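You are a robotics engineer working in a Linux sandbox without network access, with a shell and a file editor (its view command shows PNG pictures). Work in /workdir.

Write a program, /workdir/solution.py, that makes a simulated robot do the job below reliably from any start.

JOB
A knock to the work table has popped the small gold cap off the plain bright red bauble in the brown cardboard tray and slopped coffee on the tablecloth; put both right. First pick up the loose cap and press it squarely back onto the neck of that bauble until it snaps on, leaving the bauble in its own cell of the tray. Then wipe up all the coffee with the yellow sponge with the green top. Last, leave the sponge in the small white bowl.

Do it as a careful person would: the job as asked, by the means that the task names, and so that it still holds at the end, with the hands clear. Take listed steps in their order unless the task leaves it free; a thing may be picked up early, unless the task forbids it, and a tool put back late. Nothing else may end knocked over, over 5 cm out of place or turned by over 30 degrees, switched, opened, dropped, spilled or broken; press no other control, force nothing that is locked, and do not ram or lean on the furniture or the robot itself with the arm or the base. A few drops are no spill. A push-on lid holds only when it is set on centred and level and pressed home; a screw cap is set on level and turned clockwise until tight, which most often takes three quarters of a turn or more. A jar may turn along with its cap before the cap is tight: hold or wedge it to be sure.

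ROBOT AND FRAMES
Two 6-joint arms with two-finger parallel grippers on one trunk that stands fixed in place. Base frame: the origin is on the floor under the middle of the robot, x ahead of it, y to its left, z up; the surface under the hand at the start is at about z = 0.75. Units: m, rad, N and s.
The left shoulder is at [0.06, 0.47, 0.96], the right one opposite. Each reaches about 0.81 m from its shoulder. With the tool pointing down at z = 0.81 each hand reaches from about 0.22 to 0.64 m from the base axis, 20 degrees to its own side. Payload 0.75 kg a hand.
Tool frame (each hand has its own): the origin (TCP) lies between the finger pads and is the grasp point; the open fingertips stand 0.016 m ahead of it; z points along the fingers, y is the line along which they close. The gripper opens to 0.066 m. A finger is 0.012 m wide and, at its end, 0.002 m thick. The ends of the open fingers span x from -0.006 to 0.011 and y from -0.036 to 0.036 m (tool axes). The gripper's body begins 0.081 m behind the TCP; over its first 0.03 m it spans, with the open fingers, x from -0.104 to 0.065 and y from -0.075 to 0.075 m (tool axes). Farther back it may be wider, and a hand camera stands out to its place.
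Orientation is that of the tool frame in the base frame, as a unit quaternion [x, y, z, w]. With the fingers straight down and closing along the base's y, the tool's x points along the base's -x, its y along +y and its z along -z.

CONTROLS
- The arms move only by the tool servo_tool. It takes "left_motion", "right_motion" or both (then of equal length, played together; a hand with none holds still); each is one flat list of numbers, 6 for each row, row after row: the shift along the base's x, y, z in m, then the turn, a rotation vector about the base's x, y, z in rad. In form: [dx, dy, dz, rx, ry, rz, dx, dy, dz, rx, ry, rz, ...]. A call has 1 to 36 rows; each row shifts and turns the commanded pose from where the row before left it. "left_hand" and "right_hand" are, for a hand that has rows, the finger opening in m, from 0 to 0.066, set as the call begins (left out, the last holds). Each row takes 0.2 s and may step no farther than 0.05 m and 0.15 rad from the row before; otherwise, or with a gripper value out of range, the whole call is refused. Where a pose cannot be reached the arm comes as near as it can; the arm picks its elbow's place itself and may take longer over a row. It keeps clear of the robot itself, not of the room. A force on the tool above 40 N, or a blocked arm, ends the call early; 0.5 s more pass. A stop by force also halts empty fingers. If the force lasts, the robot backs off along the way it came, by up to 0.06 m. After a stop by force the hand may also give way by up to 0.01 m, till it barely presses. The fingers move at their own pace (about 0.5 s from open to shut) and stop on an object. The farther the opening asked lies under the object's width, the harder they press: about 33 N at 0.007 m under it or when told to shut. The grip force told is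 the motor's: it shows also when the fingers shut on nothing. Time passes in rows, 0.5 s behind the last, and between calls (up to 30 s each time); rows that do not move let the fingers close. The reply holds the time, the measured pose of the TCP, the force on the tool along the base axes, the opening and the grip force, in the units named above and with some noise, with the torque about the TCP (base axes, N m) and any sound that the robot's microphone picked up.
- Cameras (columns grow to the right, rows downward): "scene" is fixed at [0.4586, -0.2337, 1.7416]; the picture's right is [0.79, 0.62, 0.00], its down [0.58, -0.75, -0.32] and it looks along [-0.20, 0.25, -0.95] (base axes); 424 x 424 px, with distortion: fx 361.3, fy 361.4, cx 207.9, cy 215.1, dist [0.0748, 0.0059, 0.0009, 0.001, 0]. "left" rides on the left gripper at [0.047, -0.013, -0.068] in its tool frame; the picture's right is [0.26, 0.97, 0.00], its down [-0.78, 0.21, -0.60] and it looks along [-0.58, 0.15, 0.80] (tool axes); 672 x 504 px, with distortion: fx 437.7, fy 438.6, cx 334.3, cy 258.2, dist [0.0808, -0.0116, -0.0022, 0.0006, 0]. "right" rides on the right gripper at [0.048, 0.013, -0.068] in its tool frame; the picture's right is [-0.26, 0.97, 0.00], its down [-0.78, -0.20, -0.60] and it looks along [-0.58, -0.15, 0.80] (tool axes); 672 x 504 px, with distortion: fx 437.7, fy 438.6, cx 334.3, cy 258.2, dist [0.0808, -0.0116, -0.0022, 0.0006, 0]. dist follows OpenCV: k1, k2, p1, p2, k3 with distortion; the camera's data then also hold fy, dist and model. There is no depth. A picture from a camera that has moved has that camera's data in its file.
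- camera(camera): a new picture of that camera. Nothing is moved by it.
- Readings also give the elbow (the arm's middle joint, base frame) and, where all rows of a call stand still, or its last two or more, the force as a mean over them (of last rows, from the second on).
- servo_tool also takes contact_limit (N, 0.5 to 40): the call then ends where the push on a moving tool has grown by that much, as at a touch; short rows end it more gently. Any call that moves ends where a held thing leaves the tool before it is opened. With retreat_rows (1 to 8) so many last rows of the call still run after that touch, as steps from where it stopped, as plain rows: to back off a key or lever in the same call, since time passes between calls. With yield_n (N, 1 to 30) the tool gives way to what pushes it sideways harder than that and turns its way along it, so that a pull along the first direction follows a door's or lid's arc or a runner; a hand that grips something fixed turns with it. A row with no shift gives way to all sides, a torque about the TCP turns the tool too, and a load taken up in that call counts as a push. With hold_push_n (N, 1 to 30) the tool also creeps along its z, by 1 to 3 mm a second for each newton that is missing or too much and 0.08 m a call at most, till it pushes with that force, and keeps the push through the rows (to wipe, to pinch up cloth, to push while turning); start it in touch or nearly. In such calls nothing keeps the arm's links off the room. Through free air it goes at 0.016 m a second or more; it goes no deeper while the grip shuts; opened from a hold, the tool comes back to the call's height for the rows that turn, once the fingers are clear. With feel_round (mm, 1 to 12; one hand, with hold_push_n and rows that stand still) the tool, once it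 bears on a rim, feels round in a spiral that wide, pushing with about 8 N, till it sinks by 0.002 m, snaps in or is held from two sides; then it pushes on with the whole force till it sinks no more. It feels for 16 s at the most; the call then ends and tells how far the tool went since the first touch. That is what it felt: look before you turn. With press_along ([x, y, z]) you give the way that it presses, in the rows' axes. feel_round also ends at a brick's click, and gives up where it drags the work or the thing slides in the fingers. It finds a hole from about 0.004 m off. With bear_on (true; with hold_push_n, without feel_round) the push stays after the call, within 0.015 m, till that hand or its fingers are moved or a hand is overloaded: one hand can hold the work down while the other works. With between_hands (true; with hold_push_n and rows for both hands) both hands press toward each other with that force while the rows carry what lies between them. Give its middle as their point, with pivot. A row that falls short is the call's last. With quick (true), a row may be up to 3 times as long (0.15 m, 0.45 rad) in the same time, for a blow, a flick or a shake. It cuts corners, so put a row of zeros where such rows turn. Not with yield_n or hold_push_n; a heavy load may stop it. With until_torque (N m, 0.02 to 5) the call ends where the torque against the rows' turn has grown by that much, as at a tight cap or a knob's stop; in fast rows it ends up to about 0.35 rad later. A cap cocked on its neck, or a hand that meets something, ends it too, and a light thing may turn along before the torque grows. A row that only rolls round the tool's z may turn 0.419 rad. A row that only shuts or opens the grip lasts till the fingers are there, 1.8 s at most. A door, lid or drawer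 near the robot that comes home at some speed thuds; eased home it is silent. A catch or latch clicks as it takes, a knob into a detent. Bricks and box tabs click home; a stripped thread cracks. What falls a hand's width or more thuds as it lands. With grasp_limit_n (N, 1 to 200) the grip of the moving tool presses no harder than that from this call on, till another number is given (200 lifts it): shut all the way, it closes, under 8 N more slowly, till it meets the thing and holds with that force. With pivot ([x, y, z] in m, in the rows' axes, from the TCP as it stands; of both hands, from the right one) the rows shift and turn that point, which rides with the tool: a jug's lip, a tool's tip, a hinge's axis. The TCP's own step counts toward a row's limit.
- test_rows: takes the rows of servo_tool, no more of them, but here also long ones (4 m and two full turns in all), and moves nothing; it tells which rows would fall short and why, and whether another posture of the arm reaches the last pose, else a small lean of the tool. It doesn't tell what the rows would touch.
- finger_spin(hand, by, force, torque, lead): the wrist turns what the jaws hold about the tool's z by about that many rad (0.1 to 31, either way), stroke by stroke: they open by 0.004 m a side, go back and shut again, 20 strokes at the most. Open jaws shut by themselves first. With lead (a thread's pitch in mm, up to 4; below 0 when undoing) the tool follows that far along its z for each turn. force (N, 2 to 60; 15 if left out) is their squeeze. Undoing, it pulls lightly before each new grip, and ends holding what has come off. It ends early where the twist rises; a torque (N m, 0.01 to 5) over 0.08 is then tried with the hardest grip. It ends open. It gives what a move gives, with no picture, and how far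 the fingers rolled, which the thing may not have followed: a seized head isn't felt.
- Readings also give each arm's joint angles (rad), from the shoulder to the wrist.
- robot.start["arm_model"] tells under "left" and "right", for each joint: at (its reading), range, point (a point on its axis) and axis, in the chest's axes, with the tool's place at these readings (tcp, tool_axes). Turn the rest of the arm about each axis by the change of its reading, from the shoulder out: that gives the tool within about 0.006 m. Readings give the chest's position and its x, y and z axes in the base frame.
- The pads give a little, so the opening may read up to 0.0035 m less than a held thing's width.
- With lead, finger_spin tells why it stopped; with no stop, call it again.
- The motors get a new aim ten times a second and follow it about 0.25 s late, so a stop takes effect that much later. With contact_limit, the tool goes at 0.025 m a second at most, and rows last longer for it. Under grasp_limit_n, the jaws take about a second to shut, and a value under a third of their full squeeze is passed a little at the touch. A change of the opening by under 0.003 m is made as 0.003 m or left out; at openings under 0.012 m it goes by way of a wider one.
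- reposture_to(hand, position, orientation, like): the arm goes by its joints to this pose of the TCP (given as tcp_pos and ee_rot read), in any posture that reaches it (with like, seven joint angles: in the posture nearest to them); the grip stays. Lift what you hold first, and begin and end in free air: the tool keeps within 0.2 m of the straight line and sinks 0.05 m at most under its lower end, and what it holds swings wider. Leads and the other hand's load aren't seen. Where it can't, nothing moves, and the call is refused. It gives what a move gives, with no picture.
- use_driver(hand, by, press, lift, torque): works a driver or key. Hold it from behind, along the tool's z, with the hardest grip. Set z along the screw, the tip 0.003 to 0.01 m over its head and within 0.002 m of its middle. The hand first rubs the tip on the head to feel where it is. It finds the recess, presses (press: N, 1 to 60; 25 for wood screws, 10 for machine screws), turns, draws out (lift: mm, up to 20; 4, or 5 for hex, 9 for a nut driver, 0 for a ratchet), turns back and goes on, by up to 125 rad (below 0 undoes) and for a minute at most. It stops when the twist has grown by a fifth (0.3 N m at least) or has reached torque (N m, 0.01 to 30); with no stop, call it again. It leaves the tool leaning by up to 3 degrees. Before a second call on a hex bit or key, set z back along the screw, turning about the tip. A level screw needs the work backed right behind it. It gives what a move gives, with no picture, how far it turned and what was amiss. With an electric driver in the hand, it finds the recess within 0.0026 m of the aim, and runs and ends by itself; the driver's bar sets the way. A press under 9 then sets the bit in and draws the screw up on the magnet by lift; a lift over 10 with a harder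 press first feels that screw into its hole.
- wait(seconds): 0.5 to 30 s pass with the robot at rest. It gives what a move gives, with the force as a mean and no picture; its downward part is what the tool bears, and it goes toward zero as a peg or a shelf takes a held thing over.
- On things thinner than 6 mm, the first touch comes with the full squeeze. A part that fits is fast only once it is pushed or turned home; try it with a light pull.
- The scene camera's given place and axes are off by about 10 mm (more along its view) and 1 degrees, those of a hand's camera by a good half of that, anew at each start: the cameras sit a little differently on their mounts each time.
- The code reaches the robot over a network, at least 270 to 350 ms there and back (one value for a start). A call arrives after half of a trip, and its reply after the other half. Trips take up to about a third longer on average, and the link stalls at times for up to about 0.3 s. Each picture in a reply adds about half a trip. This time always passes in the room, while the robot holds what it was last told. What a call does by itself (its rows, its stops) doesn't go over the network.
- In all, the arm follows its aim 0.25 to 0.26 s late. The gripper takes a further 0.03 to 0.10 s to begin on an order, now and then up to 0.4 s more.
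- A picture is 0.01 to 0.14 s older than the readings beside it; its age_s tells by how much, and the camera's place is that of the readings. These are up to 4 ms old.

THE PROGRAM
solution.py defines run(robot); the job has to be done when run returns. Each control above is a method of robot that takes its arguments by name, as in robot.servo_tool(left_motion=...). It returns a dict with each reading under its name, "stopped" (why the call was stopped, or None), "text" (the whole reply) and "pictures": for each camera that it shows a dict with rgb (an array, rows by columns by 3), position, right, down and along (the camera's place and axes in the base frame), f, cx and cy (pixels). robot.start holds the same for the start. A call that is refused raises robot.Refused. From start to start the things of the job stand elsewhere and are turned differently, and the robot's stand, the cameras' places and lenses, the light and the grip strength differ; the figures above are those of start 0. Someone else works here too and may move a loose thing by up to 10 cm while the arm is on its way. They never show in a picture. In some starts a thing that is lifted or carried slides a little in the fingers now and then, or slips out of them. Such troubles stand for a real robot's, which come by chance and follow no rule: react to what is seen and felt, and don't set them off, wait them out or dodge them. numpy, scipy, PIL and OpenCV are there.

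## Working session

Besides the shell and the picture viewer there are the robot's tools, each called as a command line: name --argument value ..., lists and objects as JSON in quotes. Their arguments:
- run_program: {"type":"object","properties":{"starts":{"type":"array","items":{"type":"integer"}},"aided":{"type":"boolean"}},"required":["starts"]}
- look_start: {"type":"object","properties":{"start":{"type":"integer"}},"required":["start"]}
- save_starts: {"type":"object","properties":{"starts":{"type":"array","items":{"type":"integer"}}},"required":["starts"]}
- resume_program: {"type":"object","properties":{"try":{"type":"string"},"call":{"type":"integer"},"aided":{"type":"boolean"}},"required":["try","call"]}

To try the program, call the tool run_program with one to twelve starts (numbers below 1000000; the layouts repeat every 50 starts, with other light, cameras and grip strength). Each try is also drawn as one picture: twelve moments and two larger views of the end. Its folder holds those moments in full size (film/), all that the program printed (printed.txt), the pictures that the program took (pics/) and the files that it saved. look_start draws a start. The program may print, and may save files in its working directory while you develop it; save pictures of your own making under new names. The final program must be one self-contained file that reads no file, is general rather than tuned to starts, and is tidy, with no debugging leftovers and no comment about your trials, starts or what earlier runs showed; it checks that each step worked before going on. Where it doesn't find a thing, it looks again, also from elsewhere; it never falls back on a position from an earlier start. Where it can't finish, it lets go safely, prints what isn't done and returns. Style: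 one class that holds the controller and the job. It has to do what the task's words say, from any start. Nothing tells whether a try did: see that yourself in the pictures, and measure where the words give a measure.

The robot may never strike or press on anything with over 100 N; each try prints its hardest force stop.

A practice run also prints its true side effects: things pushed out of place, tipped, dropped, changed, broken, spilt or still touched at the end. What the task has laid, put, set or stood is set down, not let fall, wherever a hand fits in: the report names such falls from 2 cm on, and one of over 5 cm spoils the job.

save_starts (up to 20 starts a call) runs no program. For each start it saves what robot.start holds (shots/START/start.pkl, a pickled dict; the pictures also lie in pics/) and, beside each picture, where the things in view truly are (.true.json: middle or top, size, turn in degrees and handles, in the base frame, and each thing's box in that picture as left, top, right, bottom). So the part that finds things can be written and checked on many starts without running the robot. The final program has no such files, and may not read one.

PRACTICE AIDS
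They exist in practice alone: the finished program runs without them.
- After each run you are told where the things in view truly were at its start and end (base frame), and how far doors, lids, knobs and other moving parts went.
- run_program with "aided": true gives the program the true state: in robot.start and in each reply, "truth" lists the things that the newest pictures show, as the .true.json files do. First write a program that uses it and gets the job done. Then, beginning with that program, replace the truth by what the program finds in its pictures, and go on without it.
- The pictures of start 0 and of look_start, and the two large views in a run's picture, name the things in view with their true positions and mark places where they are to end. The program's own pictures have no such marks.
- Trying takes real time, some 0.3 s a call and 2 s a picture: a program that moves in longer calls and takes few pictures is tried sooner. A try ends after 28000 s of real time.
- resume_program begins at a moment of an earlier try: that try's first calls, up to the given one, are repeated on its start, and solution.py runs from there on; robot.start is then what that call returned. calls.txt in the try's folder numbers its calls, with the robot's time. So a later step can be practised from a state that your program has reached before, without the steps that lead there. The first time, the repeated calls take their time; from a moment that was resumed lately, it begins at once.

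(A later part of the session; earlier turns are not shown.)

```bash
cd /workdir && cat src/30_close.py src/32_held.py src/40_cap.py
```

```text
    # ------------------------------------------------------ close-up finders

    @staticmethod
    def colours(view, blur=0.7):
        """Red, green and blue with the white cloth as 1, 1, 1."""
        rgb = gaussian_filter(view.rgb.astype(np.float32), (blur, blur, 0))
        pale = rgb[::4, ::4].reshape(-1, 3)
        pale = pale[pale.min(1) > 0.7 * pale.max(1)]
        grey = pale.mean(1)
        pale = pale[grey >= np.percentile(grey, 70)]
        return np.moveaxis(rgb / np.maximum(np.median(pale, axis=0), 1), 2, 0)

    def ball_outline(self, view, centre, count=96):
        way = centre - view.eye
        sine = BALL_RADIUS / np.linalg.norm(way)
        return self.pixels(view, self.ring(centre - way * sine ** 2, way, BALL_RADIUS * np.sqrt(1 - sine ** 2), count))

    def find_ball(self, view, guess, leeway, hidden):
        """The middle of the red bauble: roughly from its red, then from its pale outline."""
        red, green, blue = self.colours(view, 0.8)
        redness = (red - green) / (red + green + 0.06)
        centre = guess
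        if leeway:
            blobs = self.blobs((redness > 0.25) & (blue > 0.6 * green) & ~hidden, 400, 7)
            ways = [self.unit(self.rays(view, blob[::7]).mean(0)) for blob in blobs]
            centres = [view.eye + np.linalg.norm(guess - view.eye) * way for way in ways]
            centre = next((place for place in centres if np.linalg.norm(place - guess) < leeway + 0.02), None)
            if centre is None:
                return None
        free = 1.0 - cv2.dilate(hidden.astype(np.uint8), np.ones((7, 7), np.uint8))

        def visible(spots):
            return (self.sample(free, spots) == 1) & self.in_picture(view, spots, 4)

        def fit(spots, start):
            rays = self.rays(view, spots)
            return least_squares(
                lambda point: (np.linalg.norm(np.cross(rays, point - view.eye), axis=1) - BALL_RADIUS) / 0.00015,
                start, loss="cauchy", x_scale=0.001)

        shade = -np.log((red + green) / 2 + 0.08)
        tint = gaussian_filter(np.clip(redness, 0.1, 0.35), 1.5)
        for step, count, gap in ((3.0, 60, 3.5), (1.0, 120, 1.5))[0 if leeway else 1:]:
            outline = self.ball_outline(view, centre, count)
            normals = self.outward(outline)
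            shifts = step * (np.indices((19, 19, 11)).reshape(3, -1).T - [9, 9, 5])
            spots = outline + normals * (shifts[:, :2] @ normals.T + shifts[:, 2:])[..., None]
            rise = self.sample(shade, spots + gap * normals) - self.sample(shade, spots - gap * normals)
            inner = spots - 0.12 * (outline - outline.mean(0))
            fading = self.sample(tint, inner) - self.sample(tint, spots + gap * normals)
            spots = spots[((np.clip(rise, -0.1, 0.25) + 0.6 * fading) * visible(spots)).sum(1).argmax()]
            centre = fit(spots, centre).x
        for reach in (2.0, 1.5):
            outline = self.ball_outline(view, centre, 180)
            spots, steep = self.seek_edges(shade, outline, self.outward(outline), reach)
            keep = visible(spots) & (steep > 0.025)
            if keep.sum() < 40:
                return None
            result = fit(spots[keep], centre)
            centre = result.x
        share = np.sum(np.abs(result.fun) < 2) / len(outline)
        return SimpleNamespace(centre=centre, share=share) if share > 0.25 else None

    def find_neck(self, view, ball, hidden):
        """The way that the open neck points from the bauble's middle.

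        Its far rim shows dark against the bauble's pale sheen, its near rim red against the black bore.
        """
        red, green, blue = self.colours(view, 0.7)
        free = 1.0 - cv2.dilate(hidden.astype(np.uint8), np.ones((5, 5), np.uint8))
        toward = np.arctan2(*(view.eye - ball)[1::-1])
        arcs = []
        for image, radius, middle, span, floor in (((green + blue) / 2, NECK_RADIUS, toward + np.pi, 1.65, 0.05),
                                                   (red, BORE_RADIUS, toward, 1.2, 0.15)):
            angle = middle + np.linspace(-span, span, 36)
            arcs.append((image, radius * np.c_[np.cos(angle), np.sin(angle), 0 * angle], floor))

        def rim(leans, spokes):
            turns = self.turn(np.cross(UP, np.c_[leans, np.zeros(len(leans))]))
            return self.pixels(view, ball + (spokes + NECK_RISE * UP) @ turns.transpose(0, 2, 1))

        leans = (np.indices((51, 51)).reshape(2, -1).T - 25) * 0.015
        score = np.zeros(len(leans))
        for image, spokes, floor in arcs:
            inner, outer = rim(leans, 0.88 * spokes), rim(leans, 1.12 * spokes)
            rise = np.log((self.sample(image, outer) + floor) / (self.sample(image, inner) + floor))
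            score += np.sum(np.clip(rise, -0.3, 0.6) * self.sample(free, outer), axis=1)
        lean = leans[score.argmax()]
        for reach in (2.0, 1.5):
            found = []
            for image, spokes, floor in arcs:
                outline = rim([lean], spokes)[0]
                normals = self.unit(rim([lean], 1.1 * spokes)[0] - outline)
                spots, steep = self.seek_edges(image, outline, normals, reach)
                keep = (steep > 0.15 * floor) & (self.sample(free, spots) == 1) & self.in_picture(view, spots, 2)
                found.append((spokes[keep], spots[keep], normals[keep]))
            if min(len(part[0]) for part in found) < 10:
                return None
            spokes, spots, normals = (np.vstack(part) for part in zip(*found))
            fit = least_squares(lambda x: np.sum((rim([x], spokes)[0] - spots) * normals, axis=1), lean,
                                loss="soft_l1", f_scale=0.3, x_scale=0.02)
            lean = fit.x
        share = np.sum(np.abs(fit.fun) < 0.7) / 72
        return SimpleNamespace(axis=self.turn(np.cross(UP, [*lean, 0])) @ UP, share=share) if share > 0.3 else None

    def find_crown(self, view, ball, hidden):
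        """The way from the bauble's middle to a cap that sits on it: a gold disc with no gold around it."""
        red, green, blue = self.colours(view, 1.0)
        gold = np.clip((green - blue) / (red + 0.08), 0.05, 0.3) * (green > 0.55 * red) * ~hidden
        disc = np.vstack([self.ring(NOWHERE, UP, radius, 24) for radius in (0.003, 0.006, 0.0078, 0.0086)])
        rings = [disc, np.vstack([self.ring(NOWHERE, UP, radius, 36) for radius in (0.0100, 0.0108)])]
        lean = np.zeros(2)
        for step in (0.04, 0.006):
            leans = lean + (np.indices((33, 33)).reshape(2, -1).T - 16) * step
            turns = self.turn(np.cross(UP, np.c_[leans, np.zeros(len(leans))]))
            places = [ball + (points + CROWN_RISE * UP) @ turns.swapaxes(1, 2) for points in rings]
            inner, outer = (self.sample(gold, self.pixels(view, points)) for points in places)
            score = inner.mean(1) - outer.mean(1)
            lean = leans[score.argmax()]
        return SimpleNamespace(axis=turns[score.argmax()] @ UP) if score.max() > 0.12 else None

    def gold_blobs(self, view, least):
        red, green, blue = self.colours(view)
        gold = ((red + green) / 2 - blue > 0.27 * red + 0.03) & (green > 0.62 * red) & (green < 1.08 * red)
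        return self.blobs(gold, least, 5)

    def blob_as_ball(self, view, blob, radius):
        """The middle of a roundish thing of a known radius, and how round it looks."""
        hull = cv2.convexHull(blob.astype(np.float32))[:, 0]
        rays = self.rays(view, hull)
        facing = self.swing(UP, rays.mean(0))
        flat = rays @ facing
        flat = (flat[:, :2] / flat[:, 2:] * 1000).astype(np.float32)
        moments = cv2.moments(flat)
        area = max(moments["m00"], 1e-6)
        ray = self.unit(facing @ [moments["m10"] / area, moments["m01"] / area, 1000])
        sides = cv2.minAreaRect(flat)[1]
        return view.eye + ray * radius * 1000 / np.sqrt(area / np.pi), min(sides) / max(max(sides), 1e-6)

    def find_cap(self, view, guess, leeway):
        """The line of sight to the middle of the cap that is nearest to a guess, if one is near enough."""
        sights = []
        for blob in self.gold_blobs(view, 120):
            centre, roundness = self.blob_as_ball(view, blob, CAP_RADIUS)
            sight, distance = self.unit(centre - view.eye), np.linalg.norm(guess - view.eye)
            if roundness > 0.55 and 0.6 < np.linalg.norm(centre - view.eye) / distance < 1.3:
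                sights.append((np.linalg.norm(np.cross(sight, guess - view.eye)), sight))
        miss, sight = min(sights, key=lambda item: item[0], default=(np.inf, None))
        return sight if miss < leeway else None

    def cap_mask(self, view, held):
        """The pixels that the cap in the fingers may hide."""
        foot = view.tcp + view.tool @ (TIP + held)
        points = np.vstack([self.ring(foot + rise * UP, UP, PETAL_RADIUS + 0.001) for rise in (-PETAL_DROP, 0.012)])
        mask = np.zeros(view.rgb.shape[:2], np.uint8)
        cv2.fillConvexPoly(mask, cv2.convexHull(np.round(self.pixels(view, points)).astype(np.int32)), 1)
        return mask > 0

    def find_held(self, view, held, way):
        """The middle of the cap's foot in the tool frame, from its near edge against the red bauble.

        One picture can't tell a shift along the line of sight, so the cap is sought along one way.
        """
        red, green, _ = self.colours(view, 0.6)
        redness = np.clip((red - green) / (red + green + 0.04), 0.15, 0.5)
        free = 1.0 - self.finger_mask(view, 2)
        angle = np.linspace(-1.0, 1.0, 60)
        spokes = np.c_[np.cos(angle), np.sin(angle), np.zeros(len(angle))]

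        def arc(shift, radius=PETAL_RADIUS):
            points = TIP + held + PETAL_DROP * UP + np.multiply.outer(shift, way)[..., None, :] + radius * spokes
            return self.pixels(view, view.tcp + points @ view.tool.T)

        shifts = np.arange(-0.008, 0.008, 0.0002)
        inner, outer = arc(shifts, PETAL_RADIUS - 0.0008), arc(shifts, PETAL_RADIUS + 0.0008)
        rise = (self.sample(redness, outer) - self.sample(redness, inner)) * self.sample(free, outer)
        shift = shifts[rise.sum(1).argmax()]
        for _ in range(2):
            normals = self.unit(arc(shift, PETAL_RADIUS + 0.0005) - arc(shift))
            spots, steep = self.seek_edges(redness, arc(shift), normals, 4.5)
            keep = (steep > 0.05) & (self.sample(free, spots + 3 * normals) == 1)
            if keep.sum() < 20:
                return None
            shift = least_squares(lambda x: np.sum((arc(x[0]) - spots) * normals, axis=1)[keep], [shift],
                                  loss="soft_l1", f_scale=2.0, x_scale=0.001).x[0]
        return held + shift * np.asarray(way)

    def sits_as_before(self, view, first):
        """Whether the cap's top is where it was in an earlier picture, with the same gleam: neither slid nor cocked."""
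        column, row = np.round(self.pixels(first, first.tcp + first.tool @ (TIP - 0.008 * UP))).astype(int)
        crops = [gaussian_filter(np.float32(picture.rgb[row - half:row + half, column - half:column + half, 1]), 1.5)
                 for picture, half in ((view, 28), (first, 20))]
        _, likeness, _, shift = cv2.minMaxLoc(cv2.matchTemplate(*crops, cv2.TM_CCOEFF_NORMED))
        return likeness > 0.68 and np.abs(np.subtract(shift, 8)).max() <= 3

    # -------------------------------------------------------------- the cap

    def cap_bauble(self):
        baubles = self.spot_bauble(self.survey())
        self.ball = baubles[0].centre if baubles else self.locate("left", self.spot_bauble, "red bauble")[1].centre
        axis = None
        for _ in range(16):
            if axis is None:
                self.snapped = False
                held = self.take_cap("left")
                if held is None or not self.set_cap_on(held):
                    continue
            elif axis[2] < np.cos(0.3):
                self.set_upright(axis, NECK_RISE)
            else:
                self.press_from_above(axis)
            axis = self.cap_on_neck()
            if self.snapped and (axis is None or axis[2] >= np.cos(0.3)):
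                return
        if not self.snapped:
            raise RuntimeError("the cap did not snap on")

    def take_cap(self, hand):
        """Pick the cap off the cloth; gives the middle of its foot in the tool frame, from the fingertips."""
        self.grip(hand, OPEN)
        view, patch = self.locate(hand, self.spot_cap, "cap", self.cap)
        self.cap = None
        foot = self.cap_on_cloth(view, patch.centre * [1, 1, 0] + TABLE_Z * UP, 0.03)
        if foot is None:
            return None
        self.move(hand, foot + 0.04 * UP, DOWNWARD, **{hand + "_hand": 0.04})
        view = self.look(hand)
        self.learn_mount(hand, view)
        foot = self.cap_on_cloth(view, foot, 0.015)
        if foot is None:
            return None
        self.settle(hand, foot + 0.025 * UP, DOWNWARD, 0.003, 4)
        self.move(hand, foot + 0.008 * UP, DOWNWARD)
        self.dip(hand, NOWHERE, foot[2] - 0.006, rest=False)
        foot[2] = self.pose(hand)[0][2]
        self.dip(hand, NOWHERE, foot[2] + 0.006)
        self.move(hand, foot + 0.010 * UP, DOWNWARD)
        foot = self.cap_on_cloth(self.look(hand), foot, 0.008)
        if foot is None:
            return None
        self.settle(hand, foot + 0.002 * UP, DOWNWARD, 0.001, 6)
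        self.grip(hand, 0, 200)
        if not self.has_cap(hand):
            self.grip(hand, 0.04)
            return None
        self.arms[hand].laden = True
        tip, axes = self.pose(hand)
        return axes.T @ (foot + 0.001 * UP - tip) * [1, 0, 1]

    def cap_on_cloth(self, view, foot, leeway):
        sight = self.find_cap(view, foot + 0.004 * UP, leeway)
        return None if sight is None else view.eye + sight * (foot[2] + 0.004 - view.eye[2]) / sight[2] - 0.004 * UP

    def has_cap(self, hand):
        return 0.012 < self.opening(hand) < 0.0175

    def see_ball(self, held=None):
        """Look at the bauble from where the hand is and note its middle; None if it doesn't show."""
        view = self.look("left")
        view.hidden = self.finger_mask(view) | (held is not None and self.cap_mask(view, held))
        ball = self.find_ball(view, self.ball, 0, view.hidden) or self.find_ball(view, self.ball, 0.015, view.hidden)
        if ball is None:
            return None
        self.ball = ball.centre
        return view

    def come_over_ball(self, held):
        view, patch = self.locate("left", self.spot_bauble, "red bauble", self.ball)
        self.ball = patch.centre
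        self.move("left", self.ball + 0.09 * UP, DOWNWARD)
        view = self.look("left")
        hidden = self.finger_mask(view) | (held is not None and self.cap_mask(view, held))
        self.learn_lean("left", view)
        ball = self.find_ball(view, self.ball, 0.02, hidden)
        if ball:
            self.ball = ball.centre

    def set_cap_on(self, held):
        """Try the cap on the neck with light touches till it sinks, press it, and let go.

        If the cap has moved in the fingers or the neck leans, the cap goes back on the cloth; that gives False.
        """
        hand, axis, axes, lost, first, deep = "left", UP, DOWNWARD, True, None, 0.0025
        for _ in range(12):
            if lost and self.has_cap(hand):
                self.come_over_ball(held)
            lost = True
            if not self.has_cap(hand):
                break
            self.move(hand, self.ball + NECK_RISE * axis + [0.006, 0, 0.040] - axes @ held, axes)
            view = self.see_ball(held)
            neck = view and self.find_neck(view, self.ball, view.hidden)
            if not neck:
                continue
            first = first or view
            if not self.sits_as_before(view, first) or (view is not first and neck.axis[2] < np.cos(0.07)):
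                break
            axis, axes = neck.axis, self.swing(UP, UP + neck.axis) @ DOWNWARD
            self.move(hand, self.ball + NECK_RISE * axis + [0.001, -0.0007, 0.005] - axes @ held, axes)
            view = self.see_ball(held)
            seen = view and self.find_held(view, held, AHEAD)
            if seen is None:
                continue
            held, mouth, lost = seen, self.ball + NECK_RISE * axis + next(self.aims), False
            self.line_up(held, mouth, axes)
            depth = self.touch_neck(held, mouth, deep)
            if depth > deep and self.has_cap(hand):
                for force in (6, 10, 13):
                    if self.snapped or self.sunk(held, mouth) > deep + 0.003 or not self.press(hand, force * UP):
                        break
                self.press(hand, NOWHERE)
                self.let_go(hand, 0.03)
                return True
            deep = min(deep, max(depth + 0.0023, 0.001))
            self.dip(hand, held, mouth[2] + 0.005)
            if depth < -0.0016:
                break
        if not self.has_cap(hand):
            self.let_go(hand, 0.03)
            return True
        self.cap = self.set_down(hand, self.ball - 0.1 * AHEAD)
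        self.right_bare_neck()
        return False

    def right_bare_neck(self):
        """The cap hardly takes on a leaning neck, so the empty fingers set it upright."""
        for height in (0.075, 0.07, 0.085, 0.075):
            self.travel("left", self.ball + height * UP + 0.006 * AHEAD)
            view = self.see_ball()
            neck = view and self.find_neck(view, self.ball, view.hidden)
            if neck and neck.axis[2] > np.cos(0.05):
                return
            if neck:
                self.set_upright(neck.axis, NECK_RISE - 0.0025)

    def touch_neck(self, held, mouth, deep):
        """Lower the cap with a few newtons, and once more where it is nearly deep; gives how far it sank."""
        if not self.has_cap("left"):
            return -np.inf
        lever = self.point("left", held)[1][2, 1]
        reach = np.clip(6.0 * lever ** 2 / STIFFNESS[1], 0.004, 0.006)
        self.dip("left", held, mouth[2] - reach, rest=False)
        if -0.0012 < self.sunk(held, mouth) - deep < 0.0002:
            self.dip("left", held, mouth[2] - reach - 0.002, rest=False)
        return self.sunk(held, mouth)

    def sunk(self, held, mouth):
        return mouth[2] - self.point("left", held)[0][2]

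    def line_up(self, held, mouth, axes):
        """Nudge the base joint and the wrist till a dip of the shoulder would land the cap on the mouth."""
        for _ in range(8):
            angles = self.joints("left")
            foot, jacobian = self.point("left", held)
            slant = jacobian[:, 1] / jacobian[2, 1]
            landing = (jacobian - np.outer(slant, jacobian[2]))[:2, [0, 4]]
            change = np.zeros(6)
            change[[0, 4]] = np.linalg.solve(landing, (mouth - foot + slant * (foot - mouth)[2])[:2])
            size = np.abs(change) * np.linalg.norm(jacobian, axis=0)
            if size.max() > 0.003 or not 0.0015 < (foot - mouth)[2] < 0.008:
                self.move("left", mouth + 0.004 * slant - axes @ held, axes)
            elif size.max() > 0.0003:
                change[size <= 0.0003] = 0
                self.steer("left", [angles + change / 2, angles + change])
            else:
                break

    def along(self, axis):
        """The left tool's axes, tipped so that the fingers point down a leaning axis, as far as there is room."""
        lean, axes = self.turn_of(self.swing(UP, axis)), self.pose("left")[1]
        return self.turn(self.unit(lean) * min(np.linalg.norm(lean), 0.38)) @ self.swing(-axes[:, 2], UP) @ axes

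    def cap_on_neck(self):
        """The way from the bauble's middle to the cap on it; None if the neck is bare.

        The hand turns crosswise, so that its fingers face the flat sides of the cap's loop.
        """
        axis, axes = None, CROSSWISE
        self.travel("left", self.ball + 0.08 * UP, self.along(UP))
        self.move("left", self.ball + 0.09 * UP, axes)
        self.learn_lean("left", self.look("left"))
        for height in (0.07, 0.075, 0.09):
            self.travel("left", self.ball - height * axes[:, 2], axes)
            view = self.see_ball()
            crown = view and self.find_crown(view, self.ball, view.hidden)
            if crown:
                axis, before, axes = crown.axis, axes, self.along(crown.axis)
                if axes[:, 2] @ before[:, 2] > np.cos(0.12):
                    break
        return axis

    def press_from_above(self, axis):
        """Straddle the cap's loop, so that the fingertips bear on its shoulders, and push it home."""
        hand, axes = "left", self.along(axis)
        top = self.ball + (NECK_RISE - 0.0035 + CAP_HEIGHT) * axis
        for _ in range(4):
            self.move(hand, top + 0.015 * axis, axes, left_hand=0.024)
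            self.line_up(NOWHERE, top - 0.0005 * axes[:, 0], axes)
            for _ in range(3):
                if self.sunk(NOWHERE, top) < -0.002:
                    self.dip(hand, NOWHERE, top[2] + 0.0012, learn=True)
            if self.grip(hand, 0.008) < 0.012:
                self.dip(hand, NOWHERE, top[2] - 0.002, rest=False)
                through_foot = self.unit(top - self.ball + BALL_RADIUS * UP)
                for force in (8, 13, 17, 21, 25):
                    strayed = np.linalg.norm(self.pose(hand)[0] - top) > 0.005
                    if self.snapped or strayed or not self.press(hand, force * through_foot):
                        break
                self.press(hand, NOWHERE)
                self.dip(hand, NOWHERE, self.pose(hand)[0][2] + 0.002)
                self.grip(hand, 0.024)
                return
            top += max(0.0007 - self.sunk(NOWHERE, top), 0) * axis
            self.grip(hand, 0.024)

    def set_upright(self, axis, rise):
        """Take a leaning bauble by its cap or its neck, that far from its middle, and turn it about the middle."""
        hand, axes = "left", self.along(axis)
        hold = self.ball + rise * axis
        self.move(hand, hold - 0.02 * axes[:, 2], axes, left_hand=0.026)
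        self.settle(hand, hold, axes, 0.0015)
        if self.grip(hand, 0, 15) > 0.008:
            tip, axes = self.pose(hand)
            turns = self.turn(np.outer(np.linspace(0.1, 1, 10), self.turn_of(self.swing(axis, UP))))
            self.follow(hand, [(self.ball + turn @ (tip - self.ball) - 0.001 * UP, turn @ axes) for turn in turns])
        self.grip(hand, 0.026)
```

```bash
cd /workdir && cat src/34_sponge_fit.py src/50_sponge.py main.py
```

```text
    def find_sponge(self, view, guess):
        """The middle and the axes of the sponge's top, fitted to as much of its outline as shows."""
        hidden = self.finger_mask(view)
        spot = self.pixels(view, guess.centre)
        parts = self.blobs(self.is_top(*self.colours(view, 1.2)) & ~hidden, 1500, 7)
        if not parts:
            return None
        top = np.zeros(hidden.shape, np.uint8)
        top[tuple(min(parts, key=lambda part: np.linalg.norm(part - spot, axis=1).min()).astype(int).T[::-1])] = 1
        outline = max(cv2.findContours(top, cv2.RETR_EXTERNAL, cv2.CHAIN_APPROX_NONE)[0], key=len)[::3, 0] * 1.0
        clear = self.sample(gaussian_filter(hidden * 1.0, 3), outline) < 0.01
        rays = self.rays(view, outline)[clear & self.in_picture(view, outline, 4)]
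        level = self.facing(guess.way) @ DOWNWARD

        def misfit(change):
            centre, axes = guess.centre + change[:3], self.turn(change[3:]) @ level
            points = view.eye + rays * ((centre - view.eye) @ axes[:, 2] / (rays @ axes[:, 2]))[:, None]
            beyond = np.abs((points - centre) @ axes)[:, :2] - np.array(SPONGE[:2]) / 2 + SPONGE_CORNER
            gap = np.linalg.norm(np.maximum(beyond, 0), axis=1) + np.minimum(beyond.max(1), 0) - SPONGE_CORNER
            return np.r_[gap / 0.0003, change[3:5] / 0.2]

        if len(rays) < 60:
            return None
        fits = []
        for tilt in (0, -0.6, 0.6):
            fit = SimpleNamespace(x=np.r_[NOWHERE, tilt * level[:, 1]])
            for loss in ("soft_l1", "cauchy"):
                fit = least_squares(misfit, fit.x, loss=loss, x_scale=[0.001] * 3 + [0.02] * 3)
            centre, axes = guess.centre + fit.x[:3], self.turn(fit.x[3:]) @ level
            faces_camera = (view.eye - centre) @ axes[:, 2] > 0.02
            if faces_camera and np.linalg.norm(fit.x[:3]) < 0.07 and np.mean(np.abs(fit.fun) < 3) > 0.6:
                fits.append(SimpleNamespace(centre=centre, way=axes[:, 0], up=axes[:, 2], cost=fit.cost))
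        return min(fits, key=lambda fit: fit.cost, default=None)

    def dents(self, view, top):
        """How deeply each finger bends the outline of the sponge's top, on the tool's -y and +y side."""
        along, across = np.arange(-0.030, 0.0301, 0.002), np.arange(0.018, 0.044, 0.0002)
        spine = top + along[:, None, None] * view.tool[:, 0]
        sponge = self.is_top(*self.colours(view, 1.2)) * 1.0
        depths = np.full(2, np.inf)
        for finger, side in enumerate((-1, 1)):
            spots = self.pixels(view, spine + side * across[:, None] * view.tool[:, 1])
            edge = np.cumsum(self.sample(sponge, spots) - 0.5, axis=1).argmax(1)
            outline = np.c_[along, across[edge]][self.in_picture(view, spots[np.arange(len(along)), edge], 3)]
            if len(outline) > 15:
                line = np.interp(outline[:, 0], *np.median([outline[:5], outline[-5:]], axis=1).T)
                depths[finger] = np.sort((line - outline[:, 1])[5:-5])[-3]
        return depths

    def find_rim(self, view, guess):
        """The middle of the thin bright ring that the bowl's rim makes, seen from close by."""
        grey = gaussian_filter(view.rgb[..., 1] * 1.0, 1.5)
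        ridge = np.clip(grey - gaussian_filter(grey, 5), -4, 4) * ~self.finger_mask(view)
        places = guess + (np.indices((37, 37, 15)).reshape(3, -1).T - [18, 18, 7]) * [0.001, 0.001, 0.002]
        spots = self.pixels(view, places[:, None] + self.ring(NOWHERE, UP, BOWL_RADIUS - 0.0008, 90))
        scores = np.mean(self.sample(ridge, spots) * self.in_picture(view, spots), axis=1)
        return SimpleNamespace(centre=places[scores.argmax()], score=scores.max())

    def rim_beneath(self, view, centre):
        """Whether the short arc of the rim that shows beside a held sponge lies where it is expected."""
        red, green, blue = self.colours(view, 1.2)
        hidden = self.finger_mask(view) | (gaussian_filter(self.is_top(red, green, blue) * 1.0, 2) > 0.02)
        spots = np.array([self.pixels(view, self.ring(centre, UP, BOWL_RADIUS + gap, 180)) for gap in (-0.004, 0.004)])
        shows = np.all(self.in_picture(view, spots) & (self.sample(hidden * 1.0, spots) == 0), axis=0)
        inside, outside = self.sample(green, spots)[:, shows]
        return np.sum((inside > 0.25) & (outside > 1.1 * inside)) > 0.85 * max(shows.sum(), 8)

    # ----------------------------------------------- the coffee and the sponge

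    def wipe_up(self):
        """Wipe till the scene camera shows no stain; the bowl is measured first, while the hand can still see."""
        hand = "right"
        self.free_hand("left")
        coffee = self.locate(hand, self.spot_coffee, "coffee", back=0.025)[1]
        fix, view = self.arms[hand].fix, self.survey()
        shift = self.scene_shift(self.spot_coffee(view), coffee.centre)
        home = [bowl.centre + shift for bowl in self.spot_bowl(view)]
        self.find_bowl(hand)
        spill, wiped = coffee.points, False
        for _ in range(9):
            view = self.survey()
            self.follow_bowl(view)
            if self.gaps(self.bowl.centre, spill) < BOWL_LEEWAY:
                self.set_bowl_aside(hand, spill, home[0] if home else self.bowl.centre)
                continue
            spill = np.vstack([spill] + [patch.points + shift for patch in self.spot_coffee(view)
                                         if self.gaps(patch.centre + shift, spill) < 0.01])
            stains = [stain.points + shift for stain in self.spot_stains(view, spill - shift)]
            if wiped and not stains:
                return
            self.take_sponge(hand)
            self.arms[hand].fix = fix
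            self.wipe(hand, np.vstack(stains) if wiped else spill, spill, shift)
            wiped = self.has_sponge(hand)
        raise RuntimeError("stains remain")

    def stow_sponge(self):
        hand = "right"
        for _ in range(5):
            if self.bowl is None:
                self.find_bowl(hand)
            self.take_sponge(hand)
            seat = self.carry_to_bowl(hand)
            if seat is None:
                self.bowl = None
            elif self.has_sponge(hand):
                self.put_sponge(hand, *seat)
                if self.tuck_in(hand) and self.bowl_is_filled():
                    return
        raise RuntimeError("it would not stay there")

    def scene_shift(self, patches, place):
        """How far a place that a hand has found lies from where the scene camera shows it."""
        shifts = [place - patch.centre for patch in patches if np.linalg.norm(place - patch.centre) < 0.07]
        return shifts[0] if shifts else NOWHERE

    def free_hand(self, hand):
        """Set down whatever a hand holds; gives its place, or None."""
        place = None
        if self.arms[hand].laden and self.now[hand + "_grip_force"] > 3:
            place = self.set_down(hand, self.pose(hand)[0])
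        self.let_go(hand)
        return place

    def take_sponge(self, hand):
        """Grip the sponge across its width, low down, so that its underside stays flat."""
        arm = self.arms[hand]
        if arm.laden and self.has_sponge(hand):
            return
        guess = self.free_hand(hand)
        for _ in range(5):
            view, patch = self.locate(hand, self.spot_sponge, "sponge", guess)
            guess, self.is_top, self.sponge_handled = patch.centre, patch.colour, True
            sponge = self.find_sponge(view, patch)
            if self.lies_level(sponge) and self.straddle(hand, sponge):
                place = self.pose(hand)[0]
                self.grip(hand, SQUEEZE, 200)
                self.grip(hand, SQUEEZE)
                arm.laden = True
                self.move(hand, place + 0.04 * UP, step=0.012)
                if self.has_sponge(hand):
                    table = self.table
                    near = np.linalg.norm(table.points - place, axis=-1) < 0.1
                    table.cloth |= self.widened(table, self.is_top(table.red, table.green, table.blue) & near, 0.012)
                    return
                self.move(hand, place + 0.008 * UP, step=0.012)
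                self.leave_sponge(hand, sponge.centre[2])
        raise RuntimeError("the sponge could not be picked up")

    def leave_sponge(self, hand, height):
        """Open and rise above the sponge's top; if it comes along on a finger, strip it off with the other one."""
        place, axes = self.pose(hand)
        top = np.r_[place[:2], height]
        for attempt in range(8):
            self.let_go(hand)
            self.move(hand, top + 0.024 * UP, axes, 0.006, learn=False)
            if not self.clings(self.look(hand), top):
                return
            self.move(hand, top + 0.005 * UP, axes, 0.006, learn=False)
            self.grip(hand, 0.042)
            self.move(hand, top - (0.004 + 0.002 * attempt) * UP, axes, 0.006, learn=False)
        raise RuntimeError("the sponge clings to the fingers")

    def clings(self, view, top):
        """Whether the sponge shows at an open fingertip, and not just far below it."""
        tips = view.tcp + (TIP + np.outer([-1, 1], [0, OPEN / 2 - 0.0015, 0]) - [0, 0, 0.002]) @ view.tool.T
        if self.sample(self.is_sponge(*self.colours(view, 2)) * 1.0, self.pixels(view, tips)).max() < 0.5:
            return False
        sponge = self.find_sponge(view, SimpleNamespace(centre=top, way=-view.tool[:, 0]))
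        return sponge is None or np.min((tips - sponge.centre) @ sponge.up) < 0.01

    def across_sponge(self, sponge, ahead):
        """The tool's axes for fingers that point at the sponge's top and close across its width."""
        return self.swing(UP, sponge.up) @ self.facing(sponge.way * np.sign(sponge.way @ ahead))

    def straddle(self, hand, sponge):
        """Ease the open fingers down the sponge's sides; it barely fits, so a finger that dents it starts again."""
        axes = self.across_sponge(sponge, self.outreach(hand, sponge.centre))
        self.settle(hand, sponge.centre + 0.04 * sponge.up, axes, 0.003, 3)
        aside = 0.0
        for _ in range(6):
            for rise in (0.012, 0.004):
                sponge = self.find_sponge(self.look(hand), sponge)
                if not self.lies_level(sponge):
                    return False
                axes = self.across_sponge(sponge, -axes[:, 0])
                middle = sponge.centre + aside * axes[:, 1]
                for _ in range(6):
                    self.move(hand, middle + rise * sponge.up, axes)
                    if abs((self.pose(hand)[0] - middle) @ axes[:, 1]) < 0.1 * rise:
                        break
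            for depth, step in ((0.008, 0.003), (SPONGE[2] - SPONGE_HOLD, 0.005)):
                self.move(hand, middle - depth * sponge.up, axes, step, learn=False)
                dented = self.dents(self.look(hand), middle) > 0.0007
                if dented.any():
                    break
            else:
                return True
            aside += 0.0005 * (dented @ [-1, 1])
            self.leave_sponge(hand, middle[2])
        return False

    def has_sponge(self, hand):
        """Whether the top, and no side, shows before and behind the fingers, as when it is held flat."""
        view = self.look(hand)
        colours, hidden = self.colours(view, 2), self.finger_mask(view)

        def share(mask, xs, ys):
            points = [(TIP[0] + x, y, TIP[2] + SPONGE_HOLD - SPONGE[2]) for x in xs for y in ys]
            return self.sample(mask * 1.0, self.pixels(view, view.tcp + np.array(points) @ view.tool.T)).mean()

        top, between = self.is_top(*colours), np.linspace(-0.02, 0.02, 21)
        ends = [share(top, end * np.array([0.012, 0.02, 0.028]), (-0.01, 0, 0.01)) for end in (-1, 1)]
        sides = share(self.is_sponge(*colours) & ~top & ~hidden, between, between)
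        return min(ends) > 0.7 and sides < 0.02

    @staticmethod
    def gaps(places, points):
        """The level distance from each place to the nearest of some points."""
        return cKDTree(np.reshape(points, (-1, 3))[:, :2]).query(places[..., :2])[0]

    @staticmethod
    def filled_in(stops, step):
        """The straight ways from stop to stop, as places that lie at most a step apart."""
        return np.vstack([np.linspace(start, goal, 2 + int(np.linalg.norm(goal - start) / step))[1:]
                          for start, goal in zip(stops, stops[1:])])

    def strokes(self, hand, wet, spill, shift):
        """The way to face and a round of places, so that the sponge covers what is wet and touches nothing."""
        table = self.table
        places = table.points + shift
        bare = binary_closing(table.cloth | (self.gaps(places, spill) < 0.016), np.ones((5, 5)))
        free = np.uint8(~self.widened(table, ~bare | (self.gaps(places, self.bowl.centre) < BOWL_RADIUS), 0.007))
        within_reach = np.linalg.norm(self.outreach(hand, places), axis=-1) < REACH
        cells = (np.indices((61, 61, 1)).transpose(1, 2, 3, 0)[:, :, 0] - [30, 30, 0]) * table.step
        middle, plans = wet.mean(0), []
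        for angle in np.radians([0, 15, -15, 30, -30, 45, -45, 60, -60, 75, -75, 90]):
            frame = self.turn(angle * UP) @ self.facing(self.outreach(hand, middle)) @ DOWNWARD
            footprint = np.uint8(np.all(np.abs(cells @ frame) <= np.array(SPONGE) / 2, axis=-1))
            allowed = places[(cv2.erode(free, footprint) > 0) & within_reach]
            if not len(allowed):
                continue
            low, high = (wet @ frame).min(0) - [0, 0.004, 0], (wet @ frame).max(0) + [0, 0.004, 0]
            near, far = sorted((min(low[0] + 0.028, high[0]), max(high[0] - 0.028, low[0])))
            corners = [(near, low[1]), (near, high[1]), (far, high[1]), (far, low[1]), (near, low[1])]
            wanted = self.filled_in(np.c_[corners, [TABLE_Z] * 5] @ frame.T, 0.009)
            misses, nearest = cKDTree(allowed).query(wanted)
            lap = allowed[nearest]
            if np.linalg.norm(lap - np.roll(lap, 1, 0), axis=1).max() < 0.025:
                offsets = np.abs((wet[:, None] - lap) @ frame) - np.array(SPONGE) / 2
                missed = np.maximum(offsets[..., :2].max(2).min(1) + 0.008, 0)
                plans.append((misses.mean() + 3 * missed.max() + 0.003 * abs(angle), frame[:, 0], lap))
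        if not plans:
            raise RuntimeError("there is no room to wipe")
        return min(plans, key=lambda plan: plan[0])[1:]

    def wipe(self, hand, wet, spill, shift):
        """Rub round over the wet places, twice one way and twice the other."""
        way, places = self.strokes(hand, wet, spill, shift)
        axes, places = self.facing(way), places + (SPONGE_HOLD - 0.004) * UP
        self.travel(hand, places[0] + 0.03 * UP, axes)
        self.move(hand, places[0] + 0.012 * UP, axes)
        for lap in (places, places, places[::-1], places[::-1]):
            stops = self.filled_in([self.pose(hand)[0], *lap, lap[0]], 0.012)
            if not self.follow(hand, [(stop, axes) for stop in stops], learn=False, rest=False):
                break
        self.move(hand, self.pose(hand)[0] + 0.04 * UP, step=0.012)

    # ------------------------------------------------------------- the bowl

    def find_bowl(self, hand, guess=None):
        """Measure the bowl from the very posture in which the sponge will be left, for the readings change with it."""
        self.free_hand(hand)
        for _ in range(5):
            guess = self.locate(hand, self.spot_bowl, "bowl", guess, 0.015)[1].centre
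            self.bowl = SimpleNamespace(centre=guess, fix=self.arms[hand].fix, measured=True)
            for _ in range(2):
                self.hover_over_bowl(hand)
                rim = self.find_rim(self.look(hand), self.bowl.centre)
                self.bowl.centre = rim.centre
            if rim.score > 1.15:
                break
        self.bowl.shift = self.scene_shift(self.spot_bowl(self.survey()), self.bowl.centre)

    def follow_bowl(self, view):
        """Whether the scene camera shows the empty bowl; if it has been moved, its new place is noted."""
        places = [bowl.centre + self.bowl.shift for bowl in self.spot_bowl(view)]
        if places and self.gaps(self.bowl.centre, places) > 0.008:
            self.bowl.centre, self.bowl.measured = places[0], False
        return bool(places)

    def set_bowl_aside(self, hand, spill, home):
        """Move a bowl that stands in the way of the wiping to a free place, the nearest to where it stood at first."""
        if self.arms[hand].laden or not self.bowl.measured:
            self.find_bowl(hand, self.bowl.centre)
        places = self.table.points + self.bowl.shift
        from_bowl, from_spill = self.gaps(places, self.bowl.centre), self.gaps(places, spill)
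        room = self.clearance(self.table, self.table.cloth | (from_bowl < BOWL_RADIUS + 0.025) | (from_spill < 0.03))
        fits = (room > BOWL_RADIUS + 0.018) & (from_spill > BOWL_LEEWAY + 0.015)
        fits &= np.linalg.norm(self.outreach(hand, places), axis=-1) < REACH - 0.03
        if not fits.any():
            raise RuntimeError("there is no room for the bowl")
        self.shift_bowl(hand, places[fits][self.gaps(places[fits], home).argmin()])

    def shift_bowl(self, hand, goal):
        """Pinch the rim at one side, and carry the bowl just above the cloth."""
        self.arms[hand].fix = self.bowl.fix
        shift = (goal - self.bowl.centre) * [1, 1, 0]
        axes = self.facing(self.outreach(hand, self.bowl.centre + shift / 2))
        hold = self.bowl.centre - (BOWL_RADIUS - 0.003) * axes[:, 1] - 0.010 * UP
        self.travel(hand, hold + 0.05 * UP, axes, **{hand + "_hand": 0.03})
        self.settle(hand, hold + 0.025 * UP, axes, 0.003, 3)
        self.move(hand, hold, axes, 0.008)
        self.grip(hand, 0, 15)
        for stop in (hold + 0.008 * UP, hold + shift + 0.008 * UP, hold + shift):
            self.move(hand, stop, axes, 0.012)
        self.grip(hand, 0.03)
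        self.move(hand, hold + shift + 0.04 * UP, axes, 0.012)
        self.find_bowl(hand, self.bowl.centre + shift)

    def hover_over_bowl(self, hand):
        """Bring the fingertips above the place where they lay the sponge on the rim; gives that place."""
        self.arms[hand].fix = self.bowl.fix
        seat = self.bowl.centre + (SPONGE_HOLD + 0.001) * UP
        axes = self.facing(self.outreach(hand, seat))
        self.travel(hand, seat + 0.04 * UP, axes)
        self.settle(hand, seat + 0.014 * UP, axes, 0.0015, 4)
        return seat, axes

    def carry_to_bowl(self, hand):
        """Bring the sponge over the bowl, wherever that stands by now; None if no camera makes sure of it."""
        for _ in range(2):
            shows = self.follow_bowl(self.survey())
            seat = self.hover_over_bowl(hand)
            if self.rim_beneath(self.look(hand), self.bowl.centre):
                return seat
        return seat if shows and self.bowl.measured else None

    def put_sponge(self, hand, seat, axes):
        """Lay the sponge on the rim, take it anew by the top of one end, and let that end sink into the bowl.

        It is too long to go in level, and the open fingers barely clear it: this way it slides out of them by itself.
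        """
        outward = -axes[:, 0]
        self.move(hand, seat, axes, 0.005)
        self.grip(hand, OPEN)
        self.move(hand, seat - 0.024 * outward + 0.011 * UP, axes, 0.004)
        laid = SimpleNamespace(centre=self.bowl.centre + SPONGE[2] * UP, way=outward)
        seen = self.find_sponge(self.look(hand), laid)
        off = (seen.centre - laid.centre) * [1, 1, 0] if self.lies_level(seen) else NOWHERE
        self.grip(hand, 0.046)
        place = self.pose(hand)[0]
        goal = place + OVERHANG * outward - np.clip(off, -0.012, 0.012)
        self.move(hand, place + 0.008 * UP, axes, 0.005)
        self.settle(hand, goal + 0.008 * UP, axes, 0.002, 3, step=0.008)
        self.move(hand, goal + 0.001 * UP, axes, 0.005)
        self.leave_sponge(hand, laid.centre[2])

    def tuck_in(self, hand):
        """Nudge a sponge that still rests on the rim till one end has sunk; False if it is not on the bowl."""
        for _ in range(5):
            view = self.look_down_at(hand, self.bowl.centre)
            patch = self.sponge_at(view, self.bowl.centre)
            sponge = patch and self.find_sponge(view, patch)
            if patch is None or (self.lies_level(sponge) and sponge.centre[2] < self.bowl.centre[2]):
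                return False
            if sponge is None or sponge.up[2] < np.cos(0.5):
                return True
            self.nudge(hand, sponge)
        return not self.lies_level(sponge)

    def nudge(self, hand, sponge):
        """With shut fingers, push a level sponge farther off the middle, or press down the low end of a tilted one."""
        off = (sponge.centre - self.bowl.centre) * [1, 1, 0]
        way = sponge.way * np.sign(sponge.way @ (off + 0.08 * UP))
        if self.lies_level(sponge):
            end = sponge.centre - (SPONGE[0] / 2 + 0.005) * way - SPONGE[2] / 2 * UP
            start, goal = end - 0.012 * way, end + max(OVERHANG - off @ way, 0.004) * way
            stops = [start + 0.03 * UP, start, goal, start]
        else:
            end = sponge.centre - 0.028 * way
            stops = [end + 0.02 * UP, end, end - 0.015 * UP + 0.004 * way, end]
        axes = self.facing(self.outreach(hand, end))
        self.settle(hand, stops[0], axes, 0.003, 3, **{hand + "_hand": 0.008})
        for stop in stops[1:] + stops[:1]:
            self.move(hand, stop, axes, 0.005)
        self.grip(hand, OPEN)

    def bowl_is_filled(self):
        """Whether the scene camera, too, shows the sponge at the bowl's place, and no empty bowl."""
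        view = self.survey()
        return bool(self.sponge_at(view, self.bowl.centre - self.bowl.shift)) and all(
            bowl.score < 0.7 for bowl in self.spot_bowl(view))

    def sponge_at(self, view, rim):
        plan = self.plan(view, rim[2] + 0.012)
        patches = self.patches(plan, self.is_sponge(plan.red, plan.green, plan.blue), 0.0005, 0.004)
        return next((patch for patch in patches if np.linalg.norm((patch.centre - rim)[:2]) < 0.04), None)

    @staticmethod
    def lies_level(sponge):
        return sponge is not None and sponge.up[2] > np.cos(0.25)


def run(robot):
    Job(robot).run()
```

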